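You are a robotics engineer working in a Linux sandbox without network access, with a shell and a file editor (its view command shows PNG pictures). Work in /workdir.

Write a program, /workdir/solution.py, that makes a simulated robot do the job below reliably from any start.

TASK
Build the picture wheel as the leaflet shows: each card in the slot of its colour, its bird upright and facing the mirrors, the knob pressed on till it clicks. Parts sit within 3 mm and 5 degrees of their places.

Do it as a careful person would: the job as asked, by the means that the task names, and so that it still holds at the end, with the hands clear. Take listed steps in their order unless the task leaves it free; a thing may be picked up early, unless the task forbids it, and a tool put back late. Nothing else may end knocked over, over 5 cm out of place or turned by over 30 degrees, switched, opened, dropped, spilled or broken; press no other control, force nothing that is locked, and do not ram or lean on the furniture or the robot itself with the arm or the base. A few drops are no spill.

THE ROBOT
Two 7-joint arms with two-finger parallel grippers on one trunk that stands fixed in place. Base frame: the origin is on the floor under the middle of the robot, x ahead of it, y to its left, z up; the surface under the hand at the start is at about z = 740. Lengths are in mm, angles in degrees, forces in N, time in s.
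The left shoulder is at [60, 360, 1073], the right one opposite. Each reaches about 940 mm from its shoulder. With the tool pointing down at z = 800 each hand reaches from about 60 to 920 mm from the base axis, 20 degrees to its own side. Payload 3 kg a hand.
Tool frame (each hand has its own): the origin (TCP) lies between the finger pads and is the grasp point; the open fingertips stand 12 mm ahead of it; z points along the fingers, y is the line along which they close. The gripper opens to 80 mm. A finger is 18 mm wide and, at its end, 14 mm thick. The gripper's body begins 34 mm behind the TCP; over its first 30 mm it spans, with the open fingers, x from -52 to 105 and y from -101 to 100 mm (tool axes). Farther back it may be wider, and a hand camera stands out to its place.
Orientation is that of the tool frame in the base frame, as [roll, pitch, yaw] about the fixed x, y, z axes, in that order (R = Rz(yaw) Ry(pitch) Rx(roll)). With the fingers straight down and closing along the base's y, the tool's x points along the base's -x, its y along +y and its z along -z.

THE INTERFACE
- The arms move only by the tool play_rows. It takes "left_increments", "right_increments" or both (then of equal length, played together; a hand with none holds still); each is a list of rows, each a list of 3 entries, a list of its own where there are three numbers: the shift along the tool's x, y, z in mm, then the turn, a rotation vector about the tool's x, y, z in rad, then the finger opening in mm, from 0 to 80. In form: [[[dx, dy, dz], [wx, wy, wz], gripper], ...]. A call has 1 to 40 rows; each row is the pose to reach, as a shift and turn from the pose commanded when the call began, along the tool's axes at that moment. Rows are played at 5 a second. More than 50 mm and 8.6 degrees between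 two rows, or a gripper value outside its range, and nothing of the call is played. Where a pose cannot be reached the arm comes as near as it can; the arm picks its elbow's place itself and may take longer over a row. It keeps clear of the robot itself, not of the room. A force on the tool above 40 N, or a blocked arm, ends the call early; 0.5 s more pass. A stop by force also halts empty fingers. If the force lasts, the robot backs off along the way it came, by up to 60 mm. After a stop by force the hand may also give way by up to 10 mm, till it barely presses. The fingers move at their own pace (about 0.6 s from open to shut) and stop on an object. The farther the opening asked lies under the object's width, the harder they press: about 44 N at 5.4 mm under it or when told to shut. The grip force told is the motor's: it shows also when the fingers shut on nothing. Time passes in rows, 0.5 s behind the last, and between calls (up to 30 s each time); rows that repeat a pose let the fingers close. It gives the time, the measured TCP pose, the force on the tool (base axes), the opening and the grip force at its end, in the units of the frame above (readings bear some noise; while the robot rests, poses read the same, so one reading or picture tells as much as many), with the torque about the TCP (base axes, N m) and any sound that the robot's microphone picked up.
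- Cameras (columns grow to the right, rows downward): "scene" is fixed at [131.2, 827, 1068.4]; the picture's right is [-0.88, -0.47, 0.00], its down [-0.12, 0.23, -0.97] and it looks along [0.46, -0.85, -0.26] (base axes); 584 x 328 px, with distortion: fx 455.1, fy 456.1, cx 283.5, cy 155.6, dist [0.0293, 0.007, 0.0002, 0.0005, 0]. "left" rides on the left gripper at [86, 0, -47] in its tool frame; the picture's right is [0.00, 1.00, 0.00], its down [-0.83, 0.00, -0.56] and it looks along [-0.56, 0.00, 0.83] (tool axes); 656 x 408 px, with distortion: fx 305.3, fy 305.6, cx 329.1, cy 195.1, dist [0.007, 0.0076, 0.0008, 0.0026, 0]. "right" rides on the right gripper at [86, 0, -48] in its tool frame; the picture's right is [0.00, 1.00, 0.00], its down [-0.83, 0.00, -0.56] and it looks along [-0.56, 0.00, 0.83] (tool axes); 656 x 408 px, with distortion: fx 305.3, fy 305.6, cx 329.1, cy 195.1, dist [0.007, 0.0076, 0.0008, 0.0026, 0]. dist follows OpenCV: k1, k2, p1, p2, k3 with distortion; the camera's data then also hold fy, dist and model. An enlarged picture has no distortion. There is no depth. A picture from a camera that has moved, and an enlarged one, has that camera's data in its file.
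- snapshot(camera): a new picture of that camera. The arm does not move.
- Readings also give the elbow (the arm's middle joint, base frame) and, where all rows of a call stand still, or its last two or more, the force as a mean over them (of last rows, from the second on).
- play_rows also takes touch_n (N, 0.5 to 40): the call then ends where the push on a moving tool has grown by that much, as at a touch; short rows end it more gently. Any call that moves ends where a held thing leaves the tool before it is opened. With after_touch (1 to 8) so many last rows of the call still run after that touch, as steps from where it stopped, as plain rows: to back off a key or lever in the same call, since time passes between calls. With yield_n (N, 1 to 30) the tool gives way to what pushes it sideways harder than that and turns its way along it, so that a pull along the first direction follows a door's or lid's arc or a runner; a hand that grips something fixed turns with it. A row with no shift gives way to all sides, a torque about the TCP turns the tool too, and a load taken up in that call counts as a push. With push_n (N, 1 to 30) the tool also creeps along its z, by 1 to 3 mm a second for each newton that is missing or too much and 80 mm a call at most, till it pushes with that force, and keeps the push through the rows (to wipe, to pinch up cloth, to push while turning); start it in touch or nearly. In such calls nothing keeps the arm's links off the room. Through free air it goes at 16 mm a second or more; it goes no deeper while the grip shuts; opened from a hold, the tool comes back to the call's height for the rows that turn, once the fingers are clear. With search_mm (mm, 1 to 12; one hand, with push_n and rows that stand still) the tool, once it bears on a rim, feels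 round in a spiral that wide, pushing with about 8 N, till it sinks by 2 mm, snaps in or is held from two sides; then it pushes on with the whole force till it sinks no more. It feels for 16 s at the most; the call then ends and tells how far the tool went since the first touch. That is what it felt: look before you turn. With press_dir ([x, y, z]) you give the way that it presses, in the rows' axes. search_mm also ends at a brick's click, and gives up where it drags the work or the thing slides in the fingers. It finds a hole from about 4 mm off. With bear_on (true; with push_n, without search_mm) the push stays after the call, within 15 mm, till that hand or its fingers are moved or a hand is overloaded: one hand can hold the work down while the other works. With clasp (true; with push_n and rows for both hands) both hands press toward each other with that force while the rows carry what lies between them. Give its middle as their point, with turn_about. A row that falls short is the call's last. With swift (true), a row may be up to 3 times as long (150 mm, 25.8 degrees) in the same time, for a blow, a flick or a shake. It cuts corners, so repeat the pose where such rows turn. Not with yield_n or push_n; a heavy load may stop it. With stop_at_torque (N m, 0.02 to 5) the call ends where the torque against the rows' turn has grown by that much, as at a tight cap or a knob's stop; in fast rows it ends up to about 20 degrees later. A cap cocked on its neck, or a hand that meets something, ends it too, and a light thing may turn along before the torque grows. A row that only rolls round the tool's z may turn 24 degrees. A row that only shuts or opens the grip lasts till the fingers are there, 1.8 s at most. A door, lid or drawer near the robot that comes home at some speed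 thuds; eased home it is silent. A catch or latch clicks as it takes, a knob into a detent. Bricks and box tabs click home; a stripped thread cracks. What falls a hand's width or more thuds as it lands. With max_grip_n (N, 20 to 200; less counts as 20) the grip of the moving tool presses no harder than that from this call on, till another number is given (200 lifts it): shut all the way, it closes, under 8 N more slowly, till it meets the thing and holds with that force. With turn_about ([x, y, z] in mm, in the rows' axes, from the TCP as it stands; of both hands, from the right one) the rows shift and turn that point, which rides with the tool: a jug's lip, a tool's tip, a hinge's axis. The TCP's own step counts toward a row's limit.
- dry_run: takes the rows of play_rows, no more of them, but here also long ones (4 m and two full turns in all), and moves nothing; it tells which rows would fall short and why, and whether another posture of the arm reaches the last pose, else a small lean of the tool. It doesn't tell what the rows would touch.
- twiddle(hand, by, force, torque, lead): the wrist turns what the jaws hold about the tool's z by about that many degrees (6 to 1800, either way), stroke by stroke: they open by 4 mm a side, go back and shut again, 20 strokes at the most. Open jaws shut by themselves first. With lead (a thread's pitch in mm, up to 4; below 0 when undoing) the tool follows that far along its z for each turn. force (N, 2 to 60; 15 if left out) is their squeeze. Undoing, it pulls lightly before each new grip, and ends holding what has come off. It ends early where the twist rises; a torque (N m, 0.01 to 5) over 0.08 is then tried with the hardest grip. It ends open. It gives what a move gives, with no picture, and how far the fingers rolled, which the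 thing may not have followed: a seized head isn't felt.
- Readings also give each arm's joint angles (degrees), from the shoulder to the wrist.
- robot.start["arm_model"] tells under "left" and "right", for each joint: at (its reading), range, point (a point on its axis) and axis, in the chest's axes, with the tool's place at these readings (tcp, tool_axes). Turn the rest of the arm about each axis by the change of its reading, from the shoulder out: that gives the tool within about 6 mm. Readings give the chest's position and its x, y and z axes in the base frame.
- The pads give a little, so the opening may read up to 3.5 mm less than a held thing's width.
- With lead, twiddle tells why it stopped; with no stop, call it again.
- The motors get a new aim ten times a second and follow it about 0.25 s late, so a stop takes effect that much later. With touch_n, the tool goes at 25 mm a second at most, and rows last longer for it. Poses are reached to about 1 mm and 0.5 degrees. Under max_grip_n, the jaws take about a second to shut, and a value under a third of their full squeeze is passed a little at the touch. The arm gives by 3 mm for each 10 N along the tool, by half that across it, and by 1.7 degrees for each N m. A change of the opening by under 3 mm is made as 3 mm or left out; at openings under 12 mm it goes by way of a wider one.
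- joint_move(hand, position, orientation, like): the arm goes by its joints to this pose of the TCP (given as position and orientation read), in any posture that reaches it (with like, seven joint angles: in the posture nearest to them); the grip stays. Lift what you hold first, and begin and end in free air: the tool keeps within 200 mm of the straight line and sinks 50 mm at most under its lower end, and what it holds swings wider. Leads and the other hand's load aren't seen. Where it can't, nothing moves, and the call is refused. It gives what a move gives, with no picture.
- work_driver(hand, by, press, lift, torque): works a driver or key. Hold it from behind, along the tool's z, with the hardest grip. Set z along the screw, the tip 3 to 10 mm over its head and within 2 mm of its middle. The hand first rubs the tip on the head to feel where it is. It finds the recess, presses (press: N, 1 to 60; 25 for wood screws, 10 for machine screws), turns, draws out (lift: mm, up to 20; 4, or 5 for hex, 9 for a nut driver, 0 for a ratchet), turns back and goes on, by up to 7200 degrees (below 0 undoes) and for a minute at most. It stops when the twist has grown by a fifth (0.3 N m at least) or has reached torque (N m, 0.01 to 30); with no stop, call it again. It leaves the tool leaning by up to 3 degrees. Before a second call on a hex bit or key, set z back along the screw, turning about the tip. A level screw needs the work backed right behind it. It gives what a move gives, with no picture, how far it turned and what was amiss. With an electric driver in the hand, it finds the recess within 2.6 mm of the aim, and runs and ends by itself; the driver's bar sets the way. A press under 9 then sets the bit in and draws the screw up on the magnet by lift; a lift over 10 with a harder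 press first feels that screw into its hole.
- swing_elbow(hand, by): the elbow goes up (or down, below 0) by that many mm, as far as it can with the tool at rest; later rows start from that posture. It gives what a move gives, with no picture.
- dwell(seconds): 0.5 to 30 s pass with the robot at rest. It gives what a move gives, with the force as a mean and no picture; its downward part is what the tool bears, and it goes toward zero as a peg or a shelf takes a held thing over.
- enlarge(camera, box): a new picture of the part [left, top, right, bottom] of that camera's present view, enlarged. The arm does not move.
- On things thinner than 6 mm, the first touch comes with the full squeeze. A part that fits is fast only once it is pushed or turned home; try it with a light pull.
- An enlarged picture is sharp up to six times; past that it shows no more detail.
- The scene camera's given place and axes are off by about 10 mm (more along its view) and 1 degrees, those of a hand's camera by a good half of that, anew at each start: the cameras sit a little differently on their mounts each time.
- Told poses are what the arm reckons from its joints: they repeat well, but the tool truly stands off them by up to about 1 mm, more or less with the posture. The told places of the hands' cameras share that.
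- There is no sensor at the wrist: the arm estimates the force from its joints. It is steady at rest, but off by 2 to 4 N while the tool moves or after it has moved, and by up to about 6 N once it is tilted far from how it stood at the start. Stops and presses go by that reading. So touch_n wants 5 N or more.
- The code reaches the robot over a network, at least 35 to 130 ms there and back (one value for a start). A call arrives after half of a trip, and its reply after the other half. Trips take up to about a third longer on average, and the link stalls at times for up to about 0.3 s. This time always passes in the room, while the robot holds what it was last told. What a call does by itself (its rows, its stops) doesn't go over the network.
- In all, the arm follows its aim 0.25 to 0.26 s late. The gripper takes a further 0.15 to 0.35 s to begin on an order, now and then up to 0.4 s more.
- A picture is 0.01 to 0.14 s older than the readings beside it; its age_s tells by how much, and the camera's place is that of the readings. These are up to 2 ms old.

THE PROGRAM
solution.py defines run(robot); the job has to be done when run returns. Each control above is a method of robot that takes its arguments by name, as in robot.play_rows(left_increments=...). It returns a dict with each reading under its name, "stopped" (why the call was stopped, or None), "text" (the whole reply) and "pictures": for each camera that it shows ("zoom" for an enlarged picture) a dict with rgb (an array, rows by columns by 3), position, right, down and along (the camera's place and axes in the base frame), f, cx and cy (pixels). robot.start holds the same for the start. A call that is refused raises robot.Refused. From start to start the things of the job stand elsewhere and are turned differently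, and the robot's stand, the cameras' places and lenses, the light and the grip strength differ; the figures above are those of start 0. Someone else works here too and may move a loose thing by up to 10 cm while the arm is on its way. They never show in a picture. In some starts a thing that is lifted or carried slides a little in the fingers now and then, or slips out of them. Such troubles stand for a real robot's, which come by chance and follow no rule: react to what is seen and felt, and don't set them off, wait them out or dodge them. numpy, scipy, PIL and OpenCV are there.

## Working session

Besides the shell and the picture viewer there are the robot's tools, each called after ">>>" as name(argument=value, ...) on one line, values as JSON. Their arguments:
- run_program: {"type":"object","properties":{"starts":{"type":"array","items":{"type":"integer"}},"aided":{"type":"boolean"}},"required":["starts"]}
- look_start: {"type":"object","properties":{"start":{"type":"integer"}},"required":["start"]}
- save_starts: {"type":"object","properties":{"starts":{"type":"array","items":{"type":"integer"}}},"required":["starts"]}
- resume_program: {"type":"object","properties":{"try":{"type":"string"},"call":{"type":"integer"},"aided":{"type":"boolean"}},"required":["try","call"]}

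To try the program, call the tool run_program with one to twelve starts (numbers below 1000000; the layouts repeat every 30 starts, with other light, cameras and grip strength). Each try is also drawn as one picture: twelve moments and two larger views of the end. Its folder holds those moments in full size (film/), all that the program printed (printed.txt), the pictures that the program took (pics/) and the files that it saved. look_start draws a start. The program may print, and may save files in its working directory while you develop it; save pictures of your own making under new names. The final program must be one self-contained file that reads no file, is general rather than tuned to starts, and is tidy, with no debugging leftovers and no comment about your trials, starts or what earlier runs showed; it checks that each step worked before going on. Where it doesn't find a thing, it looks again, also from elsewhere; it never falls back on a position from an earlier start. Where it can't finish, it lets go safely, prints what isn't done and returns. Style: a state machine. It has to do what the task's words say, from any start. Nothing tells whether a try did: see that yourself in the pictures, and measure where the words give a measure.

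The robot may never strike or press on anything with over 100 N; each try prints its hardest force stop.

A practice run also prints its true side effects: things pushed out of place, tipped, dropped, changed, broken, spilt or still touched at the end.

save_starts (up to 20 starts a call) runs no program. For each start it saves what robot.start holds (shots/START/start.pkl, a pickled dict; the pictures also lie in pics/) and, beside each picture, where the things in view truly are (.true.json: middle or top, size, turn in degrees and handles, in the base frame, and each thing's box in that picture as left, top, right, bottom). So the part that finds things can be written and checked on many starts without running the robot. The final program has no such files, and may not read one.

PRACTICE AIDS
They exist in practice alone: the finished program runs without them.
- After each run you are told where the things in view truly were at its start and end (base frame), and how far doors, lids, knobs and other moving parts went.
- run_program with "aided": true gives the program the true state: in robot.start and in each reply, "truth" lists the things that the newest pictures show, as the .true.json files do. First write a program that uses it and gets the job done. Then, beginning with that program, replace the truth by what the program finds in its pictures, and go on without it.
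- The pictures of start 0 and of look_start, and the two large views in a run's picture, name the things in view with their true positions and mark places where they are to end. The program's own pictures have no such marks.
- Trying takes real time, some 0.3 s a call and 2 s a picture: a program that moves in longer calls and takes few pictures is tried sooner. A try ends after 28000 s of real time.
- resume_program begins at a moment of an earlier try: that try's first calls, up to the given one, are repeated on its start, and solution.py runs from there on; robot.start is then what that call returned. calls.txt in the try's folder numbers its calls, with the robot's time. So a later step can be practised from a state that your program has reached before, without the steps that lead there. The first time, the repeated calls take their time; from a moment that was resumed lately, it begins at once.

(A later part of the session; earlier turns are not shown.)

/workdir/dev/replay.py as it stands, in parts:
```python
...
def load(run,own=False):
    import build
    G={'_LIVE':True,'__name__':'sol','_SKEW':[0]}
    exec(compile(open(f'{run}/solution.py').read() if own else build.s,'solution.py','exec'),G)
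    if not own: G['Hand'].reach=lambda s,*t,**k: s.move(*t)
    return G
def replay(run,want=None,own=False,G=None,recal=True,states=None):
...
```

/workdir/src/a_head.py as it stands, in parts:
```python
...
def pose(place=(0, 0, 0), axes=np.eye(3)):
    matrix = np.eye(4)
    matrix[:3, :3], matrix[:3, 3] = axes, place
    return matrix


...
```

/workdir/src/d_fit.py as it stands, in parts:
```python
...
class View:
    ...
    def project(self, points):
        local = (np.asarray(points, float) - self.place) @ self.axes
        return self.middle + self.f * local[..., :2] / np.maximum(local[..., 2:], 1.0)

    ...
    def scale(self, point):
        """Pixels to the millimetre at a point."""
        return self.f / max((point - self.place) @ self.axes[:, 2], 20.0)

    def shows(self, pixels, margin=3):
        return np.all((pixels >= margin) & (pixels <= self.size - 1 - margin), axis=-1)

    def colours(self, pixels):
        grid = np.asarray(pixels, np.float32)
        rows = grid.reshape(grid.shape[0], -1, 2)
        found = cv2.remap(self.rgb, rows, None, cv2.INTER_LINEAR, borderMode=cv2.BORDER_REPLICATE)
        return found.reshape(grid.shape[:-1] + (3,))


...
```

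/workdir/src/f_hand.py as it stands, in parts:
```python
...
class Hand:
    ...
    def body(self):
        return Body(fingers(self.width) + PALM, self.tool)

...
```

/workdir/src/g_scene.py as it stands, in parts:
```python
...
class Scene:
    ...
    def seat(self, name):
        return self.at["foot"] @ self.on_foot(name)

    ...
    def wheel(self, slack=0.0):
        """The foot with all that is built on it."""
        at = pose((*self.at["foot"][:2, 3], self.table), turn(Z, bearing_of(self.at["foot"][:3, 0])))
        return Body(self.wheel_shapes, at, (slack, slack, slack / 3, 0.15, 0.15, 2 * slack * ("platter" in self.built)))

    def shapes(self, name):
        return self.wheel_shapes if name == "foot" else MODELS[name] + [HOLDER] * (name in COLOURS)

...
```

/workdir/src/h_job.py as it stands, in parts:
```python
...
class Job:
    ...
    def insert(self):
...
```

```bash
cd /workdir && cat src/b_models.py src/d_fit.py; cat dev/pic.py; sed -n 1,40p dev/replay.py
```

```text
# ---------------------------------------------------------------- what the parts look like

# For each colour of card, in the order of the slots: its hue, the spread of that, and the bounds of its strength.
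HUES = {"red": (1, 11, 0.52, 2), "orange": (24, 10, 0.55, 2), "yellow": (47, 11, 0.55, 2), "green": (115, 28, 0.3, 2),
        "teal": (179, 22, 0.3, 2), "blue": (224, 20, 0.3, 2), "purple": (279, 22, 0.3, 2), "pink": (345, 16, 0.17, 0.76)}
COLOURS = tuple(HUES)


def logs(rgb):
    return np.log(np.asarray(rgb, np.float32) + 8)


def hue_and_strength(rgb):
    rgb = np.asarray(rgb, np.float32)
    red, green, blue = rgb[..., 0], rgb[..., 1], rgb[..., 2]
    hue = cv2.cvtColor(rgb.reshape(-1, 1, 3), cv2.COLOR_RGB2HSV)[:, 0, 0].reshape(red.shape)
    high, low = np.maximum(np.maximum(red, green), blue), np.minimum(np.minimum(red, green), blue)
    return hue, (high - low) / (high + 12)


def cue(name, rgb):
    """A measure that is about 1 higher on the named kind of surface than round it."""
    if name in HUES:
        hue, strength = hue_and_strength(rgb)
        middle, spread, weak, strong = HUES[name]
        return np.clip(np.minimum(strength - weak, strong - strength) / 0.18, 0, 1) * np.clip(1.6 - np.abs(wrap(hue - middle)) / spread, 0, 1)
    if name in ("vivid", "pale"):
        return hue_and_strength(rgb)[1] * (4.0 if name == "vivid" else -6.0)
    log = logs(rgb)
    red, green, blue = log[..., 0], log[..., 1], log[..., 2]
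    if name == "dark":
        return -(red + green + blue) * 0.8
    if name == "brass":
        return (green - blue) * 2.5
    return (red - green) * (3.5 if name == "wood" else 2.0)


class Shape:
    """A convex solid, or a one-sided flat patch, and the cue that marks its outline.

    With glancing, the outline counts only if the view does, or does not, glance along the +x side.
    """

    def __init__(self, points, mark=None, facing=None, glancing=None):
        self.points, self.mark, self.facing, self.glancing = np.asarray(points, float), mark, facing, glancing
        self.cloud = None
        self.planes = None if facing is not None else np.unique(ConvexHull(self.points).equations.round(5), axis=0)
        self.centre = self.points.mean(axis=0)
        self.radius = np.linalg.norm(self.points - self.centre, axis=1).max()

    def moved(self, to, marked=True):
        facing = None if self.facing is None else to[:3, :3] @ self.facing
        return Shape(carry(to, self.points), self.mark if marked else None, facing)


def ring(radius, z, sides=48):
    steps = (np.arange(sides) + 0.5) * 2 * np.pi / sides
    return np.column_stack([radius * np.cos(steps), radius * np.sin(steps), np.full(sides, z)])


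def lathe(*profile, sides=48):
    return np.vstack([ring(radius, z, sides) for radius, z in profile])


def octagon(*profile):
    return lathe(*[(half / np.cos(np.pi / 8), z) for half, z in profile], sides=8)


def box(xs, ys, zs):
    return np.array([(x, y, z) for x in xs for y in ys for z in zs], float)


def sphere(radius, count=300):
    z = 1 - (2 * np.arange(count) + 1) / count
    around = np.arange(count) * np.pi * (3 - np.sqrt(5))
    return radius * np.column_stack([np.sqrt(1 - z * z) * np.cos(around), np.sqrt(1 - z * z) * np.sin(around), z])


# ---------------------------------------------------------------- fitting outlines to pictures

EDGE_DOUBT = 0.0006  # blur and glare make an outline look wider or narrower by about this angle (rad)


class Mount:
    """Where a camera sits on its hand, and how that hand's readings lie in the common frame."""

    def __init__(self, picture, tcp):
        self.told = camera_axes(picture).T @ (np.asarray(picture["position"]) - tcp)
        self.reset()

    def reset(self):
        self.place, self.axes, self.offset = self.told, np.eye(3), np.zeros(3)


def camera_axes(picture):
    left, _, right = np.linalg.svd(np.column_stack([picture[k] for k in ("right", "down", "along")]))
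    return left @ right


class View:
    """An undistorted picture with its camera; hidden lists the bodies known to stand in the way."""

    def __init__(self, picture, tcp, mount, hidden=()):
        self.rgb = cv2.GaussianBlur(np.asarray(picture["rgb"], np.float32), (0, 0), 0.6)
        self.f, self.middle = picture["f"], np.array([picture["cx"], picture["cy"]])
        self.told, self.tcp, self.mount, self.hidden = camera_axes(picture), np.asarray(tcp, float), mount, list(hidden)
        self.size = np.array(self.rgb.shape[1::-1])
        self.error = np.zeros(6)

    @property
    def place(self):
        return self.tcp + self.mount.offset + self.told @ self.mount.place + self.error[:3]

    @property
    def axes(self):
        return Rotation.from_rotvec(self.error[3:]).as_matrix() @ self.told @ self.mount.axes

    def project(self, points):
        local = (np.asarray(points, float) - self.place) @ self.axes
        return self.middle + self.f * local[..., :2] / np.maximum(local[..., 2:], 1.0)

    def rays(self, pixels):
        flat = (np.asarray(pixels, float) - self.middle) / self.f
        return np.concatenate([flat, np.ones_like(flat[..., :1])], -1) @ self.axes.T

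    def on_level(self, pixels, z):
        rays = self.rays(pixels)
        return self.place + rays * (z - self.place[2]) / np.minimum(rays[..., 2:], -1e-3)

    def scale(self, point):
        """Pixels to the millimetre at a point."""
        return self.f / max((point - self.place) @ self.axes[:, 2], 20.0)

    def shows(self, pixels, margin=3):
        return np.all((pixels >= margin) & (pixels <= self.size - 1 - margin), axis=-1)

    def colours(self, pixels):
        grid = np.asarray(pixels, np.float32)
        rows = grid.reshape(grid.shape[0], -1, 2)
        found = cv2.remap(self.rgb, rows, None, cv2.INTER_LINEAR, borderMode=cv2.BORDER_REPLICATE)
        return found.reshape(grid.shape[:-1] + (3,))


class Body:
    """Shapes at a pose. slack says how far that may be off: mm along and degrees about its axes."""

    def __init__(self, shapes, at, slack=(0,) * 6):
        self.shapes, self.pose, self.slack = shapes, np.array(at, float), np.array(slack, float)
        self.quality, self.support = 0.0, 0

    @property
    def place(self):
        return self.pose[:3, 3]


def unhidden(eye, points, bodies, but=None):
    """Which points an eye sees past the solids of these bodies."""
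    seen = np.ones(len(points), bool)
    lengths = np.linalg.norm(points - eye, axis=1)
    reach = 1 - 0.8 / lengths
    for body in bodies:
        back = inverse(body.pose)
        start = carry(back, eye)
        rays = carry(back, points) - start
        centres = np.array([shape.centre for shape in body.shapes]) - start
        misses = np.sum(centres ** 2, axis=1) - np.max((rays @ centres.T / lengths[:, None]) ** 2, axis=0, initial=0)
        for shape, miss in zip(body.shapes, misses):
            if shape is but or shape.planes is None or miss > shape.radius ** 2:
                continue
            rate = rays @ shape.planes[:, :3].T
            cut = -(shape.planes[:, :3] @ start + shape.planes[:, 3]) / np.where(np.abs(rate) < 1e-9, 1e-9, rate)
            enter = np.where(rate < -1e-9, cut, 0.0).max(axis=1)
            leave = np.where(rate >= -1e-9, cut, np.inf).min(axis=1)
            seen &= ~((enter < leave) & (enter < reach))
    return seen


def outline(view, body, others):
    """Samples of a body's visible outline: for each shape its points, pixels and outward normals."""
    eye, found = view.place, []
    glancing = 79 < angle(body.pose[:3, 0], eye - body.place) < 90
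    for shape in body.shapes:
        if shape.mark is None or shape.glancing == (not glancing):
            continue
        points = carry(body.pose, shape.points)
        if ((points - eye) @ view.axes[:, 2]).min() < 15:
            continue
        if shape.facing is not None and angle(body.pose[:3, :3] @ shape.facing, eye - points[0]) > 80:
            continue
        pixels = view.project(points)
        first = cv2.convexHull(pixels.astype(np.float32), returnPoints=False)[:, 0]
        second = np.roll(first, -1)
        sides = pixels[second] - pixels[first]
        lengths = np.linalg.norm(sides, axis=1) + 1e-9
        count = int(np.clip(lengths.sum() / 5, 20, 120))
        cuts = np.maximum(np.round(lengths / lengths.sum() * count), lengths > 2.5).astype(int)
        if cuts.sum() < 16:
            cuts = np.maximum(cuts, 1)
        side = np.repeat(np.arange(len(first)), cuts)
        share = np.concatenate([(np.arange(n) + 0.5) / n for n in cuts if n])[:, None]
        samples = points[first[side]] * (1 - share) + points[second[side]] * share
        normals = sides[side][:, ::-1] * (1, -1) / lengths[side, None]
        spots = view.project(samples)
        normals *= np.sign(np.sum(normals * (spots - pixels.mean(axis=0)), axis=1))[:, None]
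        keep = view.shows(spots)
        keep[keep] = unhidden(eye, samples[keep], [body] + others + view.hidden, but=shape)
        if keep.any():
            found.append((shape, samples[keep], spots[keep], normals[keep]))
    return found


def edge_profiles(view, mark, spots, normals, reach):
    """Along each normal, from -reach to reach: how well the colours on both sides fit, and the slope."""
    steps = np.arange(-reach - 3, reach + 4)
    grid = spots[:, None] + normals[:, None] * steps[None, :, None]
    aside = 1.3 * normals[:, None, ::-1] * (1, -1)
    colours = (view.colours(grid) + view.colours(grid + aside) + view.colours(grid - aside)) / 3
    if mark == "any":
        contrast = 4 * np.linalg.norm(logs(colours[:, :-4]) - logs(colours[:, 4:]), axis=2)
    else:
        level = cue(mark, colours)
        contrast = level[:, :-4] - level[:, 4:]
    slope = np.linalg.norm(colours[:, 1:-3] - colours[:, 3:-1], axis=2)
    return np.clip(contrast, 0, 1) * view.shows(grid[:, 2:-2], 1), slope


def best_shift(view, samples, reach):
    """The shift in the picture, up to reach pixels, that lays an outline best on its edges."""
    levels = []
    for shape, _, spots, normals in samples:
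        contrast, slope = edge_profiles(view, shape.mark, spots, normals, reach)
        levels.append(contrast * slope / (slope + 6))
    level = np.vstack(levels).astype(np.float32)
    normals = np.vstack([s[3] for s in samples])
    width = 2 * max(1, reach // 16) + 1
    level = cv2.blur(cv2.dilate(level, np.ones((1, width), np.uint8)), (width, 1))
    steps = np.linspace(-reach, reach, min(2 * reach + 1, 41))
    shifts = np.array([(u, v) for u in steps for v in steps if u * u + v * v <= reach * reach])
    index = np.round(normals @ shifts.T).astype(int) + reach + 1
    score = np.take_along_axis(level, index, axis=1).mean(axis=0)
    return shifts[np.argmax(score - 0.03 * np.sum(shifts ** 2, axis=1) / reach ** 2)]


def match_edges(view, samples, window, shift=(0, 0)):
    """For each sample the distance to the best edge within the window, and that edge's worth."""
    offsets, worths = [], []
    for shape, _, spots, normals in samples:
        lead = normals @ np.asarray(shift, float)
        contrast, slope = edge_profiles(view, shape.mark, spots + normals * lead[:, None], normals, window)
        before, here, after = slope[:, :-2], slope[:, 1:-1], slope[:, 2:]
        worth = contrast[:, 1:-1] * here / (here + 6) * ((here >= before) & (here > after))
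        steps = np.arange(-window, window + 1)
        best = np.argmax(worth * np.exp(-0.8 * (steps / window) ** 2), axis=1)
        rows = np.arange(len(best))
        bend = (2 * here - before - after)[rows, best]
        fine = np.clip(0.5 * (after - before)[rows, best] / np.maximum(bend, 1e-3), -0.5, 0.5)
        offsets.append(lead + steps[best] + fine)
        worths.append(worth[rows, best])
    return np.concatenate(offsets), np.concatenate(worths)


def fit(views, bodies, reach=5.0, among=(), loose=0.15, calibrate=None, rounds=6):
    """Moves the bodies, within their slack, till their outlines lie on the edges in all views.

    reach is how far to search at first (mm), among what else may hide them, loose how far each view's
    place may be off (one number, or one for each view). With calibrate, that mount is adjusted too.
    Each body gets its quality, the share of its outline that lies on an edge, and its support, the
    number of such samples.
    """
    for view in views:
        view.error = np.zeros(6)
    degree = np.radians(1)
    spread = [body.slack * ((1,) * 3 + (degree,) * 3) for body in bodies]
    spread += [np.repeat((each, 0.04 * degree), 3) for each in np.broadcast_to(loose, len(views))]
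    spread += [np.repeat((8.0, 1.2 * degree), 3) * (calibrate is not None)]
    moves = 6 * len(spread)
    spread += [[EDGE_DOUBT * view.f for view in views]] * len(bodies)
    spread = np.concatenate(spread) + 1e-7
    total = np.zeros(len(spread))
    for step in range(rounds + 1):
        jacobians, offsets, weights, bounds = [], [], [], []
        for b, body in enumerate(bodies):
            hits = counted = 0
            for v, view in enumerate(views):
                samples = outline(view, body, [other for other in (*bodies, *among) if other is not body])
                if not samples:
                    continue
                scale = view.scale(body.place)
                window = int(max(3, round(np.clip(0.5 * reach * scale, 4, 14) * 0.6 ** step)))
                shift = best_shift(view, samples, int(np.clip(reach * scale, 4, 90))) if step == 0 else (0, 0)
                offset, worth = match_edges(view, samples, window, shift)
                bias = np.clip(np.median(offset), -1.5 * EDGE_DOUBT * view.f, 1.5 * EDGE_DOUBT * view.f)
                hits += np.sum((worth > 0.15) & (np.abs(offset - bias) < max(1.3, 0.2 * scale)))
                counted += len(offset)
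                points, spots, normals = (np.vstack([s[k] for s in samples]) for k in (1, 2, 3))
                depth = (points - view.place) @ view.axes[:, 2]
                outward = np.sum(normals * (spots - view.middle), axis=1)
                pull = np.column_stack([view.f * normals, -outward]) @ view.axes.T / depth[:, None]
                swing = np.cross(points - view.place, pull)
                jacobian = np.zeros((len(points), len(spread)))
                jacobian[:, 6 * b:6 * b + 3] = pull @ body.pose[:3, :3]
                jacobian[:, 6 * b + 3:6 * b + 6] = np.cross(points - body.place, pull) @ body.pose[:3, :3]
                column = 6 * (len(bodies) + v)
                jacobian[:, column:column + 6] = -np.hstack([pull, swing])
                jacobian[:, moves - 6:moves] = -np.hstack([pull @ view.told, swing @ view.axes])
                jacobian[:, moves + b * len(views) + v] = 1
                jacobians.append(jacobian)
                offsets.append(offset)
                weights.append(np.where(worth > 0.1, worth, 0) * min(1.0, 80 / len(offset)) * 2)
                bounds.append(np.full(len(offset), max(0.7, 0.25 * window, 0.08 * scale)))
            body.quality, body.support = hits / max(counted, 12), int(hits)
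        if step == rounds or not jacobians:
            return bodies[0]
        jacobian = np.vstack(jacobians) * spread
        offset, weight, bound = np.concatenate(offsets), np.concatenate(weights), np.concatenate(bounds)
        robust = np.ones(len(offset)) if step == 0 else 1 / (1 + (offset / (3 * bound)) ** 2)
        for _ in range(5):
            weighted = jacobian.T * (weight * robust)
            change = np.linalg.solve(weighted @ jacobian + np.eye(len(spread)), weighted @ offset - total)
            robust = 1 / (1 + ((offset - jacobian @ change) / (2 * bound)) ** 2) ** 2
        total[:moves] += change[:moves]
        change = (change * spread)[:moves].reshape(-1, 6)
        for body, move in zip(bodies, change):
            body.pose = body.pose @ pose(move[:3], Rotation.from_rotvec(move[3:]).as_matrix())
        for view, move in zip(views, change[len(bodies):]):
            view.error += move
        if calibrate is not None:
            calibrate.place = calibrate.place + change[-1, :3]
            calibrate.axes = calibrate.axes @ Rotation.from_rotvec(change[-1, 3:]).as_matrix()

"""pic.py RUN calls.. -> tmp/a.png with the zoom pictures of these calls"""
import sys,pickle,glob,os,cv2,numpy as np
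def pics(run):
    L=pickle.load(open(f'/workdir/runs/{run}/rec.pkl','rb'))
    fs=sorted(glob.glob(f'/workdir/runs/{run}/pics/*_zoom.png'),key=lambda f:int(os.path.basename(f).split('_')[0]))
    idx=[i for i,e in enumerate(L) if e[0]=='enlarge' and not isinstance(e[2],str)]
    return dict(zip(idx,fs[len(fs)-len(idx):])),L
if __name__=='__main__':
    ims=[]
    for a in sys.argv[1:]:
        if '_' in a: P,_=pics(a); continue
        c=min(P,key=lambda k:abs(k-int(a))); im=cv2.resize(cv2.imread(P[c]),(656,408)); cv2.putText(im,str(c),(5,20),0,.6,(0,255,255),2); ims.append(im)
    cols=2 if len(ims) in (2,4) else min(3,len(ims)); ims+=[np.zeros_like(ims[0])]*(-len(ims)%cols)
    W=np.vstack([np.hstack(ims[k:k+cols]) for k in range(0,len(ims),cols)]); s=1 if cols<3 else .75
    cv2.imwrite('/workdir/tmp/a.png',cv2.resize(W,None,fx=s,fy=s,interpolation=cv2.INTER_AREA))
"""replay.py RUN [calls..] [own]: feeds a recorded run's replies to the present code, state by state from the recorded snapshots."""
import sys,pickle,glob,os,copy
import numpy as np, cv2
sys.path.insert(0,'/workdir/dev')
class End(BaseException): pass
def load(run,own=False):
    import build
    G={'_LIVE':True,'__name__':'sol','_SKEW':[0]}
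    exec(compile(open(f'{run}/solution.py').read() if own else build.s,'solution.py','exec'),G)
    if not own: G['Hand'].reach=lambda s,*t,**k: s.move(*t)
    return G
def replay(run,want=None,own=False,G=None,recal=True,states=None):
    L=pickle.load(open(f'{run}/rec.pkl','rb')); G=G or load(run,own); S=pickle.load(open(f'{run}/snaps.pkl','rb'))
    fs=sorted(glob.glob(f'{run}/pics/*_zoom.png'),key=lambda f:int(os.path.basename(f).split('_')[0]))
    fs=fs[len(fs)-sum(1 for e in L if e[0]=='enlarge' and not isinstance(e[2],str)):]
    moved=lambda e: isinstance(e[2],dict) and 'left_position' in e[2] and e[0]!='enlarge'
    class R:
        class Refused(Exception): pass
        start=L[0][2]; n=0; extra=0; hi=0
        def __getattr__(s,m):
            def call(**kw):
                if m=='dry_run' and L[min(s.n+1,len(L)-1)][0]!='dry_run': return {'text':''}
                if m!='enlarge' and (s.n>=s.hi or L[s.n+1][0]!=m or ('left_increments' in kw)!=('left_increments' in L[s.n+1][1])):
                    s.extra+=1
                    if s.extra>8: print('diverged at',s.n); raise End
                    G['_SKEW'][0]+=1
                    return dict([e[2] for e in L[:s.n+1] if moved(e)][-1],stopped=None)
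                s.extra=0
                while m=='enlarge' and s.n<s.hi and L[s.n+1][0]!='enlarge':
                    s.n+=1; G['_SKEW'][0]-=1
                    if moved(L[s.n]): G['_JOB'].left.readings[0]=L[s.n][2]
                s.n+=1
                if s.n>s.hi or m=='enlarge' and kw['camera']!=L[s.n][1]['camera']: print('diverged (camera) at',s.n); raise End
                rep=L[s.n][2]
                if isinstance(rep,str): raise s.Refused(rep)
                rep=dict(rep)
                if m=='enlarge':
                    k=sum(1 for e in L[:s.n] if e[0]=='enlarge' and not isinstance(e[2],str))
                    rep['pictures']={'zoom':dict(rep['pictures']['zoom'],rgb=cv2.imread(fs[k])[...,::-1].copy())}
                return rep
```

```bash
cd /workdir && sed -n 355,366p runs/032_start74/calls.txt | cut -c1-150; python dev/pic.py 032_start74 358 360 362 363
```

```text
355 527.7 s enlarge
356 527.7 s enlarge
357 533.0 s play_rows
358 533.0 s enlarge
359 536.4 s play_rows
360 536.4 s enlarge
361 539.8 s play_rows
362 539.8 s enlarge
363 539.9 s enlarge
364 547.3 s play_rows
365 547.3 s enlarge
366 547.4 s enlarge
```

View /workdir/tmp/a.png

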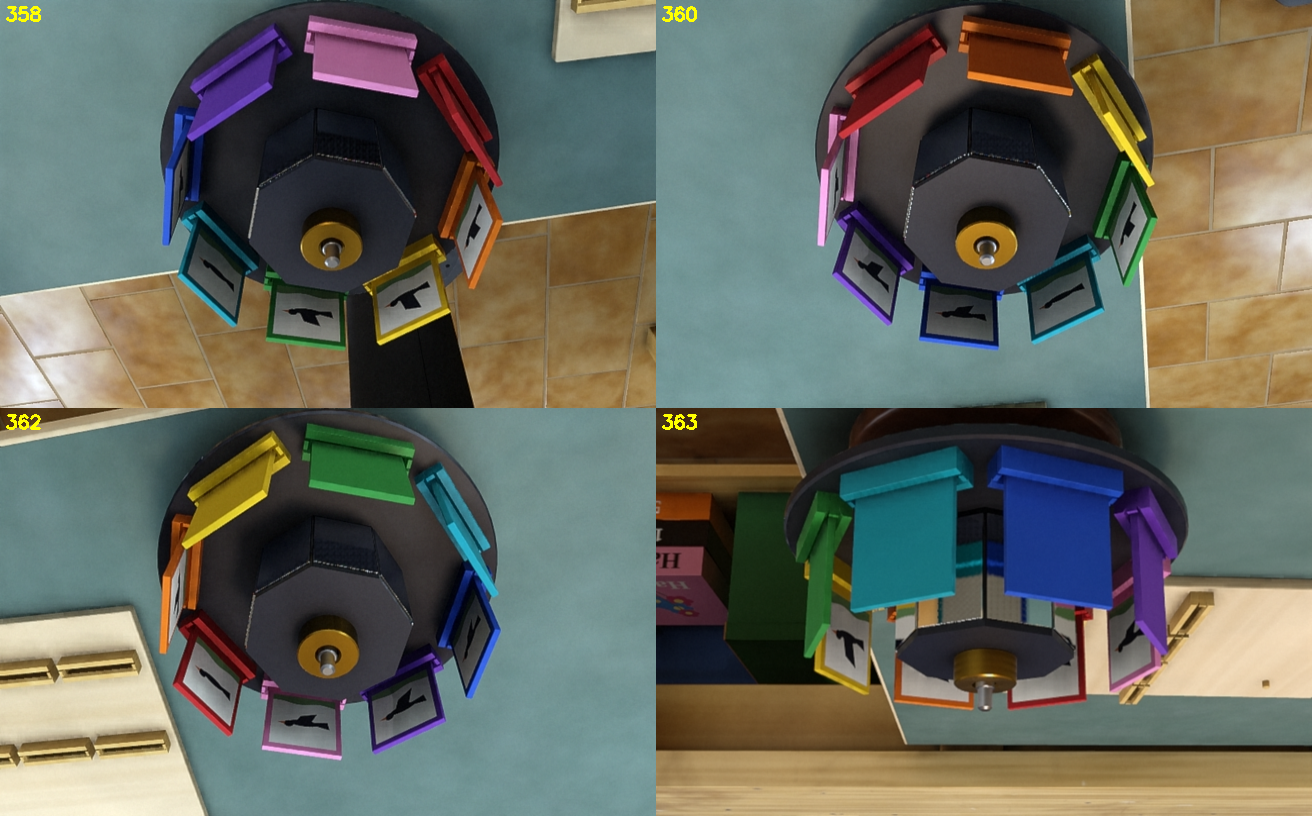

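```bash
cd /workdir && sed -n 40,100p dev/replay.py; cat dev/errs.py; grep -h "at seat pink" runs/03[02]*/trace.txt runs/025*/trace.txt | awk '{print $5}' | sort -n | tr '\n' ' '
```

```text
                return rep
            return call
    mounts=None
    for i,(n,state,snap) in enumerate(S):
        hi=S[i+1][0] if i+1<len(S) else len(L)-1
        if hi==n or not hasattr(G['Job'],state): continue
        if want and not any(n<c<=hi for c in want): continue
        if states and state not in states: continue
        r=R(); r.n,r.hi=n,hi; G['_SKEW'][0]=0; rec=G['_Rec'](r); G['_LOG'][:]=L[:n+1]
        for k,e in enumerate(L[:n+1]):
            for t in (e[2].get('truth') or [] if isinstance(e[2],dict) else []): G['_TRUTH'][t['name']]=(t,k)
        j=G['_JOB']=G['_restore'](rec,copy.deepcopy(snap)); j.left.readings[0]=[e[2] for e in L[:n+1] if moved(e)][-1]
        if mounts:
            for h in (j.left,j.right): vars(h.mount).update(mounts[h.name])
        try: getattr(j,state)()
        except (End,G['Trouble']): pass
        if state=='survey' and recal and getattr(j,'calibrated',0): mounts={h.name:dict(vars(h.mount)) for h in (j.left,j.right)}
    return G
def draw(G,entry):
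    n,views,bodies,q,among,errs=entry; out=[]
    for view,er in zip(views,errs):
        view.error=er; im=np.clip(view.rgb,0,255).astype(np.uint8).copy()
        for b in bodies:
            S=G['outline'](view,b,[o for o in bodies if o is not b]+among)
            if not S: continue
            off,w=G['match_edges'](view,S,3); tol=max(1.3,.2*view.scale(b.place))
            for p,o,ww in zip(np.vstack([s[2] for s in S]),off,w):
                cv2.circle(im,(int(p[0]*16),int(p[1]*16)),22,(0,255,0) if abs(o)<tol and ww>.15 else (255,0,255),-1,cv2.LINE_AA,4)
        cv2.putText(im,'#%d q %s'%(n,np.round(q,2)),(5,20),0,.6,(255,255,0),2); out.append(cv2.resize(im,(656,408)))
    return out
def sheet(ims,path='/workdir/tmp/a.png',cols=3,scale=1.):
    cols=min(cols,len(ims)); ims=ims+[np.zeros_like(ims[0])]*(-len(ims)%cols)
    W=np.vstack([np.hstack(ims[k:k+cols]) for k in range(0,len(ims),cols)])
    cv2.imwrite(path,cv2.resize(W,None,fx=scale,fy=scale,interpolation=cv2.INTER_AREA)[...,::-1])
if __name__=='__main__':
    run=sys.argv[1]; calls=[int(a) for a in sys.argv[2:] if a.isdigit()]
    G=replay(run,calls,own='own' in sys.argv)
    ims=[]
    for c in calls:
        e=[f for f in G['_FITS'] if f[0]==c]
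        if e: ims+=draw(G,e[-1])
    if ims: sheet(ims,scale=.8)
import sys,io,contextlib,re,numpy as np
sys.path.insert(0,'/workdir/dev')
import replay
from multiprocessing import Pool
def one(run):
    b=io.StringIO()
    with contextlib.redirect_stdout(b): replay.replay('/workdir/runs/'+run)
    return b.getvalue()
if __name__=='__main__':
    outs=Pool(2).map(one,sys.argv[1:]); T={}
    for run,o in zip(sys.argv[1:],outs):
        cur=''
        for l in o.split('\n'):
            if l.startswith('['): cur=l.split()[1].strip(']')
            if 'diverged' in l: print(run,l)
            m=re.search(r'(ERR|REL) \[([^\]]*)\]',l)
            if m:
                w=l.split(); kind=w[0]; name=w[1] if kind=='measure' else w[2] if kind=='at' else cur
                if name in 'red orange yellow green teal blue purple pink'.split(): name='card'
                T.setdefault((kind,name),[]).append([float(x) for x in m.group(2).split()])
    np.set_printoptions(precision=2,suppress=True)
    for k,v in sorted(T.items()):
        v=np.array(v); print(k,len(v),'mean',v.mean(0),'rms',np.sqrt((v**2).mean(0)),'max',np.abs(v).max(0))
0.45 0.46 0.47 0.47 0.47 0.47 0.48 0.48 0.48 0.49 0.49 0.51 0.51 0.52 0.52 0.53 0.53 0.53 0.53 0.54 0.56 0.57 0.57 0.59 0.60 0.61 0.61 0.62 0.62 0.63 0.63 0.64 0.64 0.64 0.64 0.65 0.66 0.66 0.66 0.67 0.67 0.67 0.68 0.68 0.68 0.68 0.68 0.68 0.69 0.69 0.69 0.70 0.71 0.71 0.71 0.71 0.71 0.71 0.72 0.72 0.72 0.72 0.72 0.73 0.74 0.74 0.74 0.74 0.74 0.74 0.75 0.75 0.75 0.75 0.75 0.75 0.76 0.76 0.76 0.76 0.76 0.76 0.76 0.76 0.77 0.77 0.78 0.78 0.78 0.79 0.79 0.79 0.79 0.80 0.81 0.82 0.84 0.84 0.85 0.85 0.86 0.87 0.88 0.89 0.91 0.92 0.92 0.93 0.93 0.93 0.93 0.95 0.95 
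```

```bash
cd /workdir && cat > tmp/hues.py <<'EOF'
import sys,io,contextlib,glob,pickle,numpy as np
sys.path.insert(0,'/workdir/dev'); sys.argv=sys.argv[:1]+['x']
import replay
from multiprocessing import Pool
def one(run):
    b=io.StringIO()
    with contextlib.redirect_stdout(b): G=replay.replay(run,states=('check','review','locate'),recal=False)
    out={}
    last={}
    for e in G['_FITS']:
        n,views,bodies,q,among,errs=e
        c=bodies[0].shapes[0].mark
        if c in G['COLOURS'] and q[0]>0.44: last[(n,c)]=e
    for (n,c),e in last.items():
        n,views,bodies,q,among,errs=e; body=bodies[0]
        pts=np.array([(-1.6,y,z) for y in np.linspace(-15,15,6) for z in np.linspace(14,48,6)]+[(0,y,52) for y in np.linspace(-17,17,12)]+[(1.6,y,50.6) for y in np.linspace(-17,17,12)])
        kind=np.array([0]*36+[1]*12+[2]*12)
        P=G['carry'](body.pose,pts)
        for v,er in zip(views,errs):
            v.error=er; px=v.project(P); ok=v.shows(px)&G['unhidden'](v.place,P,[body]+among+v.hidden)
            a=G['angle'](body.pose[:3,0],v.place-body.place)
            ok&=np.where(kind==0,a>105,np.where(kind==2,a<65,v.scale(body.place)>3))
            if ok.any():
                h,s=G['hue_and_strength'](v.colours(px[ok]))
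                for k in range(3):
                    m=kind[ok]==k
                    if m.sum()>5: out.setdefault(c,[]).append((k,np.median(G['wrap'](h[m]-G['HUES'][c][0]))+G['HUES'][c][0],np.median(s[m])))
    return out
if __name__=='__main__':
    runs=sorted(glob.glob('/workdir/runs/032_*'))+sorted(glob.glob('/workdir/runs/030_*'))
    R=Pool(2).map(one,runs); pickle.dump(dict(zip(runs,R)),open('/workdir/tmp/hues.pkl','wb'))
    for c in 'red orange yellow green teal blue purple pink'.split():
        A=np.array([x for r in R for x in r.get(c,[])])
        print(c,len(A),'hue',np.percentile(A[:,1],[1,10,50,90,99]).round(0),'strength',np.percentile(A[:,2],[1,10,50,90,99]).round(2))
    for run,r in zip(runs,R):
        if 'pink' in r: print(run[-11:],*[(c,np.percentile(np.array(r[c])[:,1],[5,50,95]).round(0).tolist(),np.percentile(np.array(r[c])[:,2],[5,50,95]).round(2).tolist()) for c in ('pink','purple') if c in r])
EOF
time python tmp/hues.py; grep -n "GOOD =" src/*.py; sed -n 1,60p src/e_find.py
```

```text
Still running in the background as job /tmp/bash_jobs.1000/1011efd0b8b8 (pid 8903).
```

```bash
ps aux | grep hues | head; cat /tmp/bash_jobs.1000/1011efd0b8b8/stderr | tail; free -m
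```

```text
agent     8936  0.0  0.0   4320  2692 ?        S    20:16   0:00 grep hues
               total        used        free      shared  buff/cache   available
Mem:            3984        3786         117          13         322         198
Swap:              0           0           0
```

```bash
cd /workdir && kill -- -$(cat /tmp/bash_jobs.1000/1011efd0b8b8/pid); cat > tmp/hues.py <<'EOF'
import sys,io,contextlib,glob,pickle,numpy as np
sys.path.insert(0,'/workdir/dev'); sys.argv=sys.argv[:1]+['x']
import replay
from multiprocessing import Pool
def one(run):
    G=replay.load(run); out={}
    def sf(s,views,name):
        for c in G['COLOURS']:
            if c not in s.built: continue
            at=s.seat(c)
            pts=np.array([(-1.6,y,z) for y in np.linspace(-15,15,6) for z in np.linspace(14,46,6)]+[(0,y,52) for y in np.linspace(-17,17,12)])
            kind=np.array([0]*36+[1]*12); P=G['carry'](at,pts)
            for v in views:
                px=v.project(P); ok=v.shows(px)&G['unhidden'](v.place,P,[s.wheel()]+v.hidden)
                a=G['angle'](at[:3,0],v.place-at[:3,3]); ok&=(kind==0)&(a>105)
                if ok.sum()>8:
                    h,st=G['hue_and_strength'](v.colours(px[ok]))
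                    out.setdefault(c,[]).append((0,np.median(G['wrap'](h-G['HUES'][c][0]))+G['HUES'][c][0],np.median(st)))
        raise replay.End
    G['Scene'].seated_fit=sf
    S=pickle.load(open(run+'/snaps.pkl','rb')); n=[x[0] for x in S if x[1]=='review']
    if not n: return out
    with contextlib.redirect_stdout(io.StringIO()): replay.replay(run,[n[0]+1],G=G,states=('review',),recal=False)
    return out
if __name__=='__main__':
    runs=sorted(glob.glob('/workdir/runs/032_*'))+sorted(glob.glob('/workdir/runs/030_*'))+sorted(glob.glob('/workdir/runs/025_*'))
    R=Pool(2,maxtasksperchild=2).map(one,runs,1); pickle.dump(dict(zip(runs,R)),open('/workdir/tmp/hues.pkl','wb'))
    for c in 'red orange yellow green teal blue purple pink'.split():
        A=np.array([x for r in R for x in r.get(c,[])])
        print(c,len(A),'hue',np.percentile(A[:,1],[0,10,50,90,100]).round(0),'strength',np.percentile(A[:,2],[0,10,50,90,100]).round(2))
    for run,r in zip(runs,R):
        if 'pink' in r: print(run[-11:],*[(c,np.array(r[c])[:,1].round(0).tolist(),np.array(r[c])[:,2].round(2).tolist()) for c in ('pink','purple') if c in r])
EOF
time timeout 400 python tmp/hues.py; grep -n "GOOD =" src/*.py; sed -n 1,60p src/e_find.py
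```

```text
src/e_find.py:6:GOOD = 0.5

# ---------------------------------------------------------------- finding things in one picture

WORKSPACE = ((230.0, 960.0), (-620.0, 620.0))
LEAFLET_WIDTH = 420.0
GOOD = 0.5


def stain(name, rgb):
    """How much each pixel, from 0 to 1, has the colour of the named thing."""
    if name in COLOURS:
        return cue(name, rgb)
    log = logs(rgb)
    warm, blue, light = log[..., 0] - log[..., 1], log[..., 2] - log[..., 1], rgb.max(axis=-1)
    table = (warm < 0.02) & (warm > -0.42) & (blue < 0.1) & (blue > -0.42)
    usual = np.median(light[table]) if table.mean() > 0.03 else 120.0
    brass = (blue < -0.8) & (warm > 0.15) & (warm < 0.75)
    if name == "table":
        found = table
    elif name == "paper":
        found = (np.abs(warm - 0.04) < 0.1) & (np.abs(blue + 0.02) < 0.12) & (light > 1.2 * usual)
    elif name == "foot":
        found = (warm > 0.3) & (warm < 0.85) & (blue > -0.85) & (blue < -0.15) & (light < 1.6 * usual)
    elif name == "bearing":
        found = brass
    elif name == "knob":
        found = (warm > 0.8) & (blue > -0.6) & (blue < 0.15)
    else:
        found = (light < 1.15 * usual) & (warm > -0.02) & (warm < 0.4) & (blue > -0.28) & (blue < 0.3)
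        found |= brass & (name == "drum")
    return found.astype(np.float32)


def from_above(view, picture, z, cell):
    """A one-channel picture laid onto a level: the map, where it is known, and its cells' places."""
    xs, ys = (np.arange(low, high, cell) for low, high in WORKSPACE)
    places = np.stack([*np.meshgrid(xs, ys, indexing="ij"), np.full((len(xs), len(ys)), z)], axis=-1)
    pixels = view.project(places).astype(np.float32)
    known = view.shows(pixels, 0) & ((places - view.place) @ view.axes[:, 2] > 20)
    return cv2.remap(picture, pixels, None, cv2.INTER_LINEAR) * known, known, places


def covered(view, bodies):
    """Marks the pixels that these bodies take up."""
    mask = np.zeros(view.rgb.shape[:2], np.uint8)
    for body in bodies:
        for shape in body.shapes:
            pixels = np.clip(view.project(carry(body.pose, shape.points)), -2e4, 2e4)
            cv2.fillConvexPoly(mask, cv2.convexHull(pixels.round().astype(np.int32)), 1)
    return cv2.dilate(mask, np.ones((5, 5), np.uint8)) > 0


def disc_filter(radius):
    steps = np.arange(-int(radius) - 1, int(radius) + 2)
    kernel = (np.hypot(*np.meshgrid(steps, steps)) <= radius).astype(np.float32)
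    return kernel / kernel.sum()


def spots_of(view, name, z, radius, count, where):
    """Places on a level where a round patch of the thing's colour stands out in the marked pixels, the best first."""Traceback (most recent call last):
  File "/workdir/tmp/hues.py", line 30, in <module>
    print(c,len(A),'hue',np.percentile(A[:,1],[0,10,50,90,100]).round(0),'strength',np.percentile(A[:,2],[0,10,50,90,100]).round(2))
                                       ~^^^^^
IndexError: too many indices for array: array is 1-dimensional, but 2 were indexed

real	0m19.155s
user	0m36.039s
sys	0m0.862s
```

```bash
cd /workdir && python - <<'EOF'
import pickle
R=pickle.load(open('tmp/hues.pkl','rb'))
for k,v in list(R.items())[:4]: print(k,{a:len(b) for a,b in v.items()})
EOF
python - <<'EOF'
import sys; sys.path.insert(0,'/workdir/tmp'); sys.path.insert(0,'/workdir/dev')
import replay,pickle
run='/workdir/runs/032_start74'
S=pickle.load(open(run+'/snaps.pkl','rb')); n=[x[0] for x in S if x[1]=='review']; print(n)
replay.replay(run,[n[0]+1],states=('review',),recal=False)
EOF
```

```text
/workdir/runs/032_start62 {'orange': 1, 'green': 1, 'teal': 1, 'blue': 1, 'pink': 1}
/workdir/runs/032_start63 {'orange': 1, 'green': 1, 'teal': 1, 'blue': 1, 'pink': 1}
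/workdir/runs/032_start64 {'orange': 1, 'green': 1, 'teal': 1, 'blue': 1, 'pink': 1}
/workdir/runs/032_start68 {'orange': 1, 'teal': 1, 'blue': 1, 'pink': 1}
[356, 366, 376, 386, 398, 408, 418, 428, 440]
[review pink] #356 t=0
  at seat drum q 0.71 off [-0.6 -0.1  0.8] lean 0.5 yaw -1.3 ERR [0.5 1.2 1.4] tilt 0/0 dyaw -0.1
  at seat red q 0.84 off [ 0.4 -0.2  0. ] lean 1.2 yaw 0.1 ERR [1.  1.2 0.9] tilt 1/1 dyaw 0.2
  at seat orange q 0.85 off [0.4 0.3 0.3] lean 0.2 yaw 0.1 ERR [0.9 1.1 1. ] tilt 0/0 dyaw 0.3
  at seat yellow q 0.84 off [ 0.  -0.6  0.2] lean 0.1 yaw 0.1 ERR [0.4 0.8 0.9] tilt 0/0 dyaw 0.3
  at seat green q 0.78 off [ 0.2 -0.4  0.1] lean 0.1 yaw 0.1 ERR [0.6 0.4 0.8] tilt 0/0 dyaw 0.3
  at seat teal q 0.84 off [ 0.3 -0.2  0.1] lean 0.4 yaw 0.0 ERR [1.1 0.6 0.9] tilt 0/0 dyaw 0.2
  at seat blue q 0.80 off [0.3 0.3 0.1] lean 0.3 yaw -0.1 ERR [0.  0.2 1. ] tilt 0/0 dyaw 0.1
  at seat purple q 0.91 off [0.7 0.1 0.2] lean 0.2 yaw 0.1 ERR [0.3 0.3 1.2] tilt 0/0 dyaw 0.3
  at seat pink q 0.48 off [ 0.4 -0.3 -0.1] lean 0.1 yaw -0.7 ERR [0.2 0.6 0.9] tilt 0/0 dyaw -0.5
pink: it is no longer in its place
```

```bash
cd /workdir && sed -i 's/(a>105)/(a>97)/; s/    with contextlib.redirect_stdout(io.StringIO()): replay.replay(run,\[n\[0\]+1\],G=G,states=(.review.,),recal=False)/    with contextlib.redirect_stdout(io.StringIO()): replay.replay(run,[n[0]+1]+[x[0]+1 for x in S if x[1]=="check"][-4:],G=G,states=("review","check"),recal=False)/' tmp/hues.py && time timeout 500 python tmp/hues.py | cut -c1-260
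```

```text
red 25 hue [-1.  2.  3.  4.  4.] strength [0.67 0.71 0.74 0.77 0.79]
orange 25 hue [16. 18. 20. 21. 22.] strength [0.78 0.8  0.83 0.85 0.86]
yellow 26 hue [37. 42. 44. 47. 50.] strength [0.68 0.78 0.82 0.85 0.87]
green 54 hue [104. 111. 115. 123. 132.] strength [0.48 0.5  0.54 0.58 0.61]
teal 100 hue [176. 176. 179. 184. 187.] strength [0.62 0.65 0.69 0.73 0.74]
blue 78 hue [223. 223. 224. 225. 226.] strength [0.64 0.64 0.69 0.72 0.74]
purple 94 hue [260. 270. 276. 285. 293.] strength [0.46 0.5  0.53 0.57 0.61]
pink 29 hue [322. 338. 344. 347. 353.] strength [0.38 0.4  0.43 0.46 0.49]
032_start62 ('pink', [343.0], [0.44]) ('purple', [277.0, 277.0, 277.0, 278.0], [0.52, 0.53, 0.52, 0.51])
032_start63 ('pink', [344.0, 347.0], [0.45, 0.41]) ('purple', [279.0, 274.0, 279.0], [0.53, 0.56, 0.54])
032_start64 ('pink', [344.0, 345.0], [0.44, 0.4]) ('purple', [275.0, 271.0, 276.0], [0.54, 0.56, 0.54])
032_start68 ('pink', [340.0, 343.0], [0.42, 0.38]) ('purple', [274.0, 271.0, 274.0], [0.53, 0.55, 0.53])
032_start69 ('pink', [353.0], [0.49]) ('purple', [282.0, 291.0, 282.0, 283.0], [0.53, 0.52, 0.53, 0.52])
032_start73 ('pink', [336.0], [0.43]) ('purple', [271.0, 267.0, 270.0, 271.0], [0.56, 0.59, 0.56, 0.55])
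032_start74 ('pink', [322.0], [0.38]) ('purple', [260.0, 268.0, 267.0, 268.0, 268.0, 268.0], [0.61, 0.57, 0.57, 0.57, 0.57, 0.57])
032_start78 ('pink', [340.0], [0.44]) ('purple', [274.0, 274.0, 275.0, 275.0], [0.53, 0.56, 0.53, 0.52])
032_start79 ('pink', [346.0], [0.44]) ('purple', [282.0, 277.0, 282.0, 284.0], [0.52, 0.53, 0.52, 0.5])
032_start80 ('pink', [343.0], [0.43]) ('purple', [278.0, 275.0, 279.0, 279.0], [0.53, 0.54, 0.53, 0.53])
032_start86 ('pink', [341.0], [0.41]) ('purple', [285.0, 275.0, 285.0, 285.0, 285.0], [0.5, 0.52, 0.5, 0.5, 0.5])
032_start87 ('pink', [338.0], [0.42]) ('purple', [279.0, 272.0, 279.0], [0.54, 0.56, 0.54])
030_start22 ('pink', [336.0], [0.41]) ('purple', [271.0, 268.0, 270.0], [0.55, 0.58, 0.55])
030_start24 ('pink', [353.0], [0.46]) ('purple', [286.0, 283.0, 285.0, 287.0], [0.49, 0.52, 0.49, 0.46])
030_start28 ('pink', [339.0], [0.42]) ('purple', [273.0, 269.0, 273.0], [0.54, 0.57, 0.55])
030_start29 ('pink', [346.0], [0.42]) ('purple', [280.0, 276.0, 280.0, 281.0], [0.49, 0.52, 0.49, 0.49])
/025_start1 ('pink', [342.0], [0.43]) ('purple', [275.0, 274.0, 275.0, 275.0], [0.53, 0.54, 0.53, 0.52])
025_start10 ('pink', [345.0], [0.42]) ('purple', [276.0, 274.0, 275.0, 275.0], [0.52, 0.53, 0.53, 0.52])
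025_start14 ('pink', [343.0], [0.42]) ('purple', [272.0, 271.0, 272.0, 273.0], [0.52, 0.55, 0.53, 0.51])
025_start15 ('pink', [346.0], [0.47]) ('purple', [275.0, 279.0, 275.0], [0.55, 0.54, 0.55])
025_start16 ('pink', [340.0], [0.42]) ('purple', [280.0, 273.0, 280.0, 281.0], [0.53, 0.56, 0.53, 0.53])
025_start17 ('pink', [346.0], [0.45]) ('purple', [289.0, 279.0, 289.0, 293.0], [0.5, 0.53, 0.51, 0.48])
025_start20 ('pink', [346.0], [0.45]) ('purple', [280.0, 282.0, 280.0], [0.57, 0.51, 0.57])
025_start21 ('pink', [350.0], [0.46]) ('purple', [279.0, 284.0, 279.0, 280.0], [0.51, 0.5, 0.51, 0.5])
025_start27 ('pink', [344.0, 346.0], [0.43, 0.4]) ('purple', [276.0, 275.0, 276.0], [0.54, 0.55, 0.54])
real	0m21.850s
user	0m41.496s
sys	0m1.039s
```

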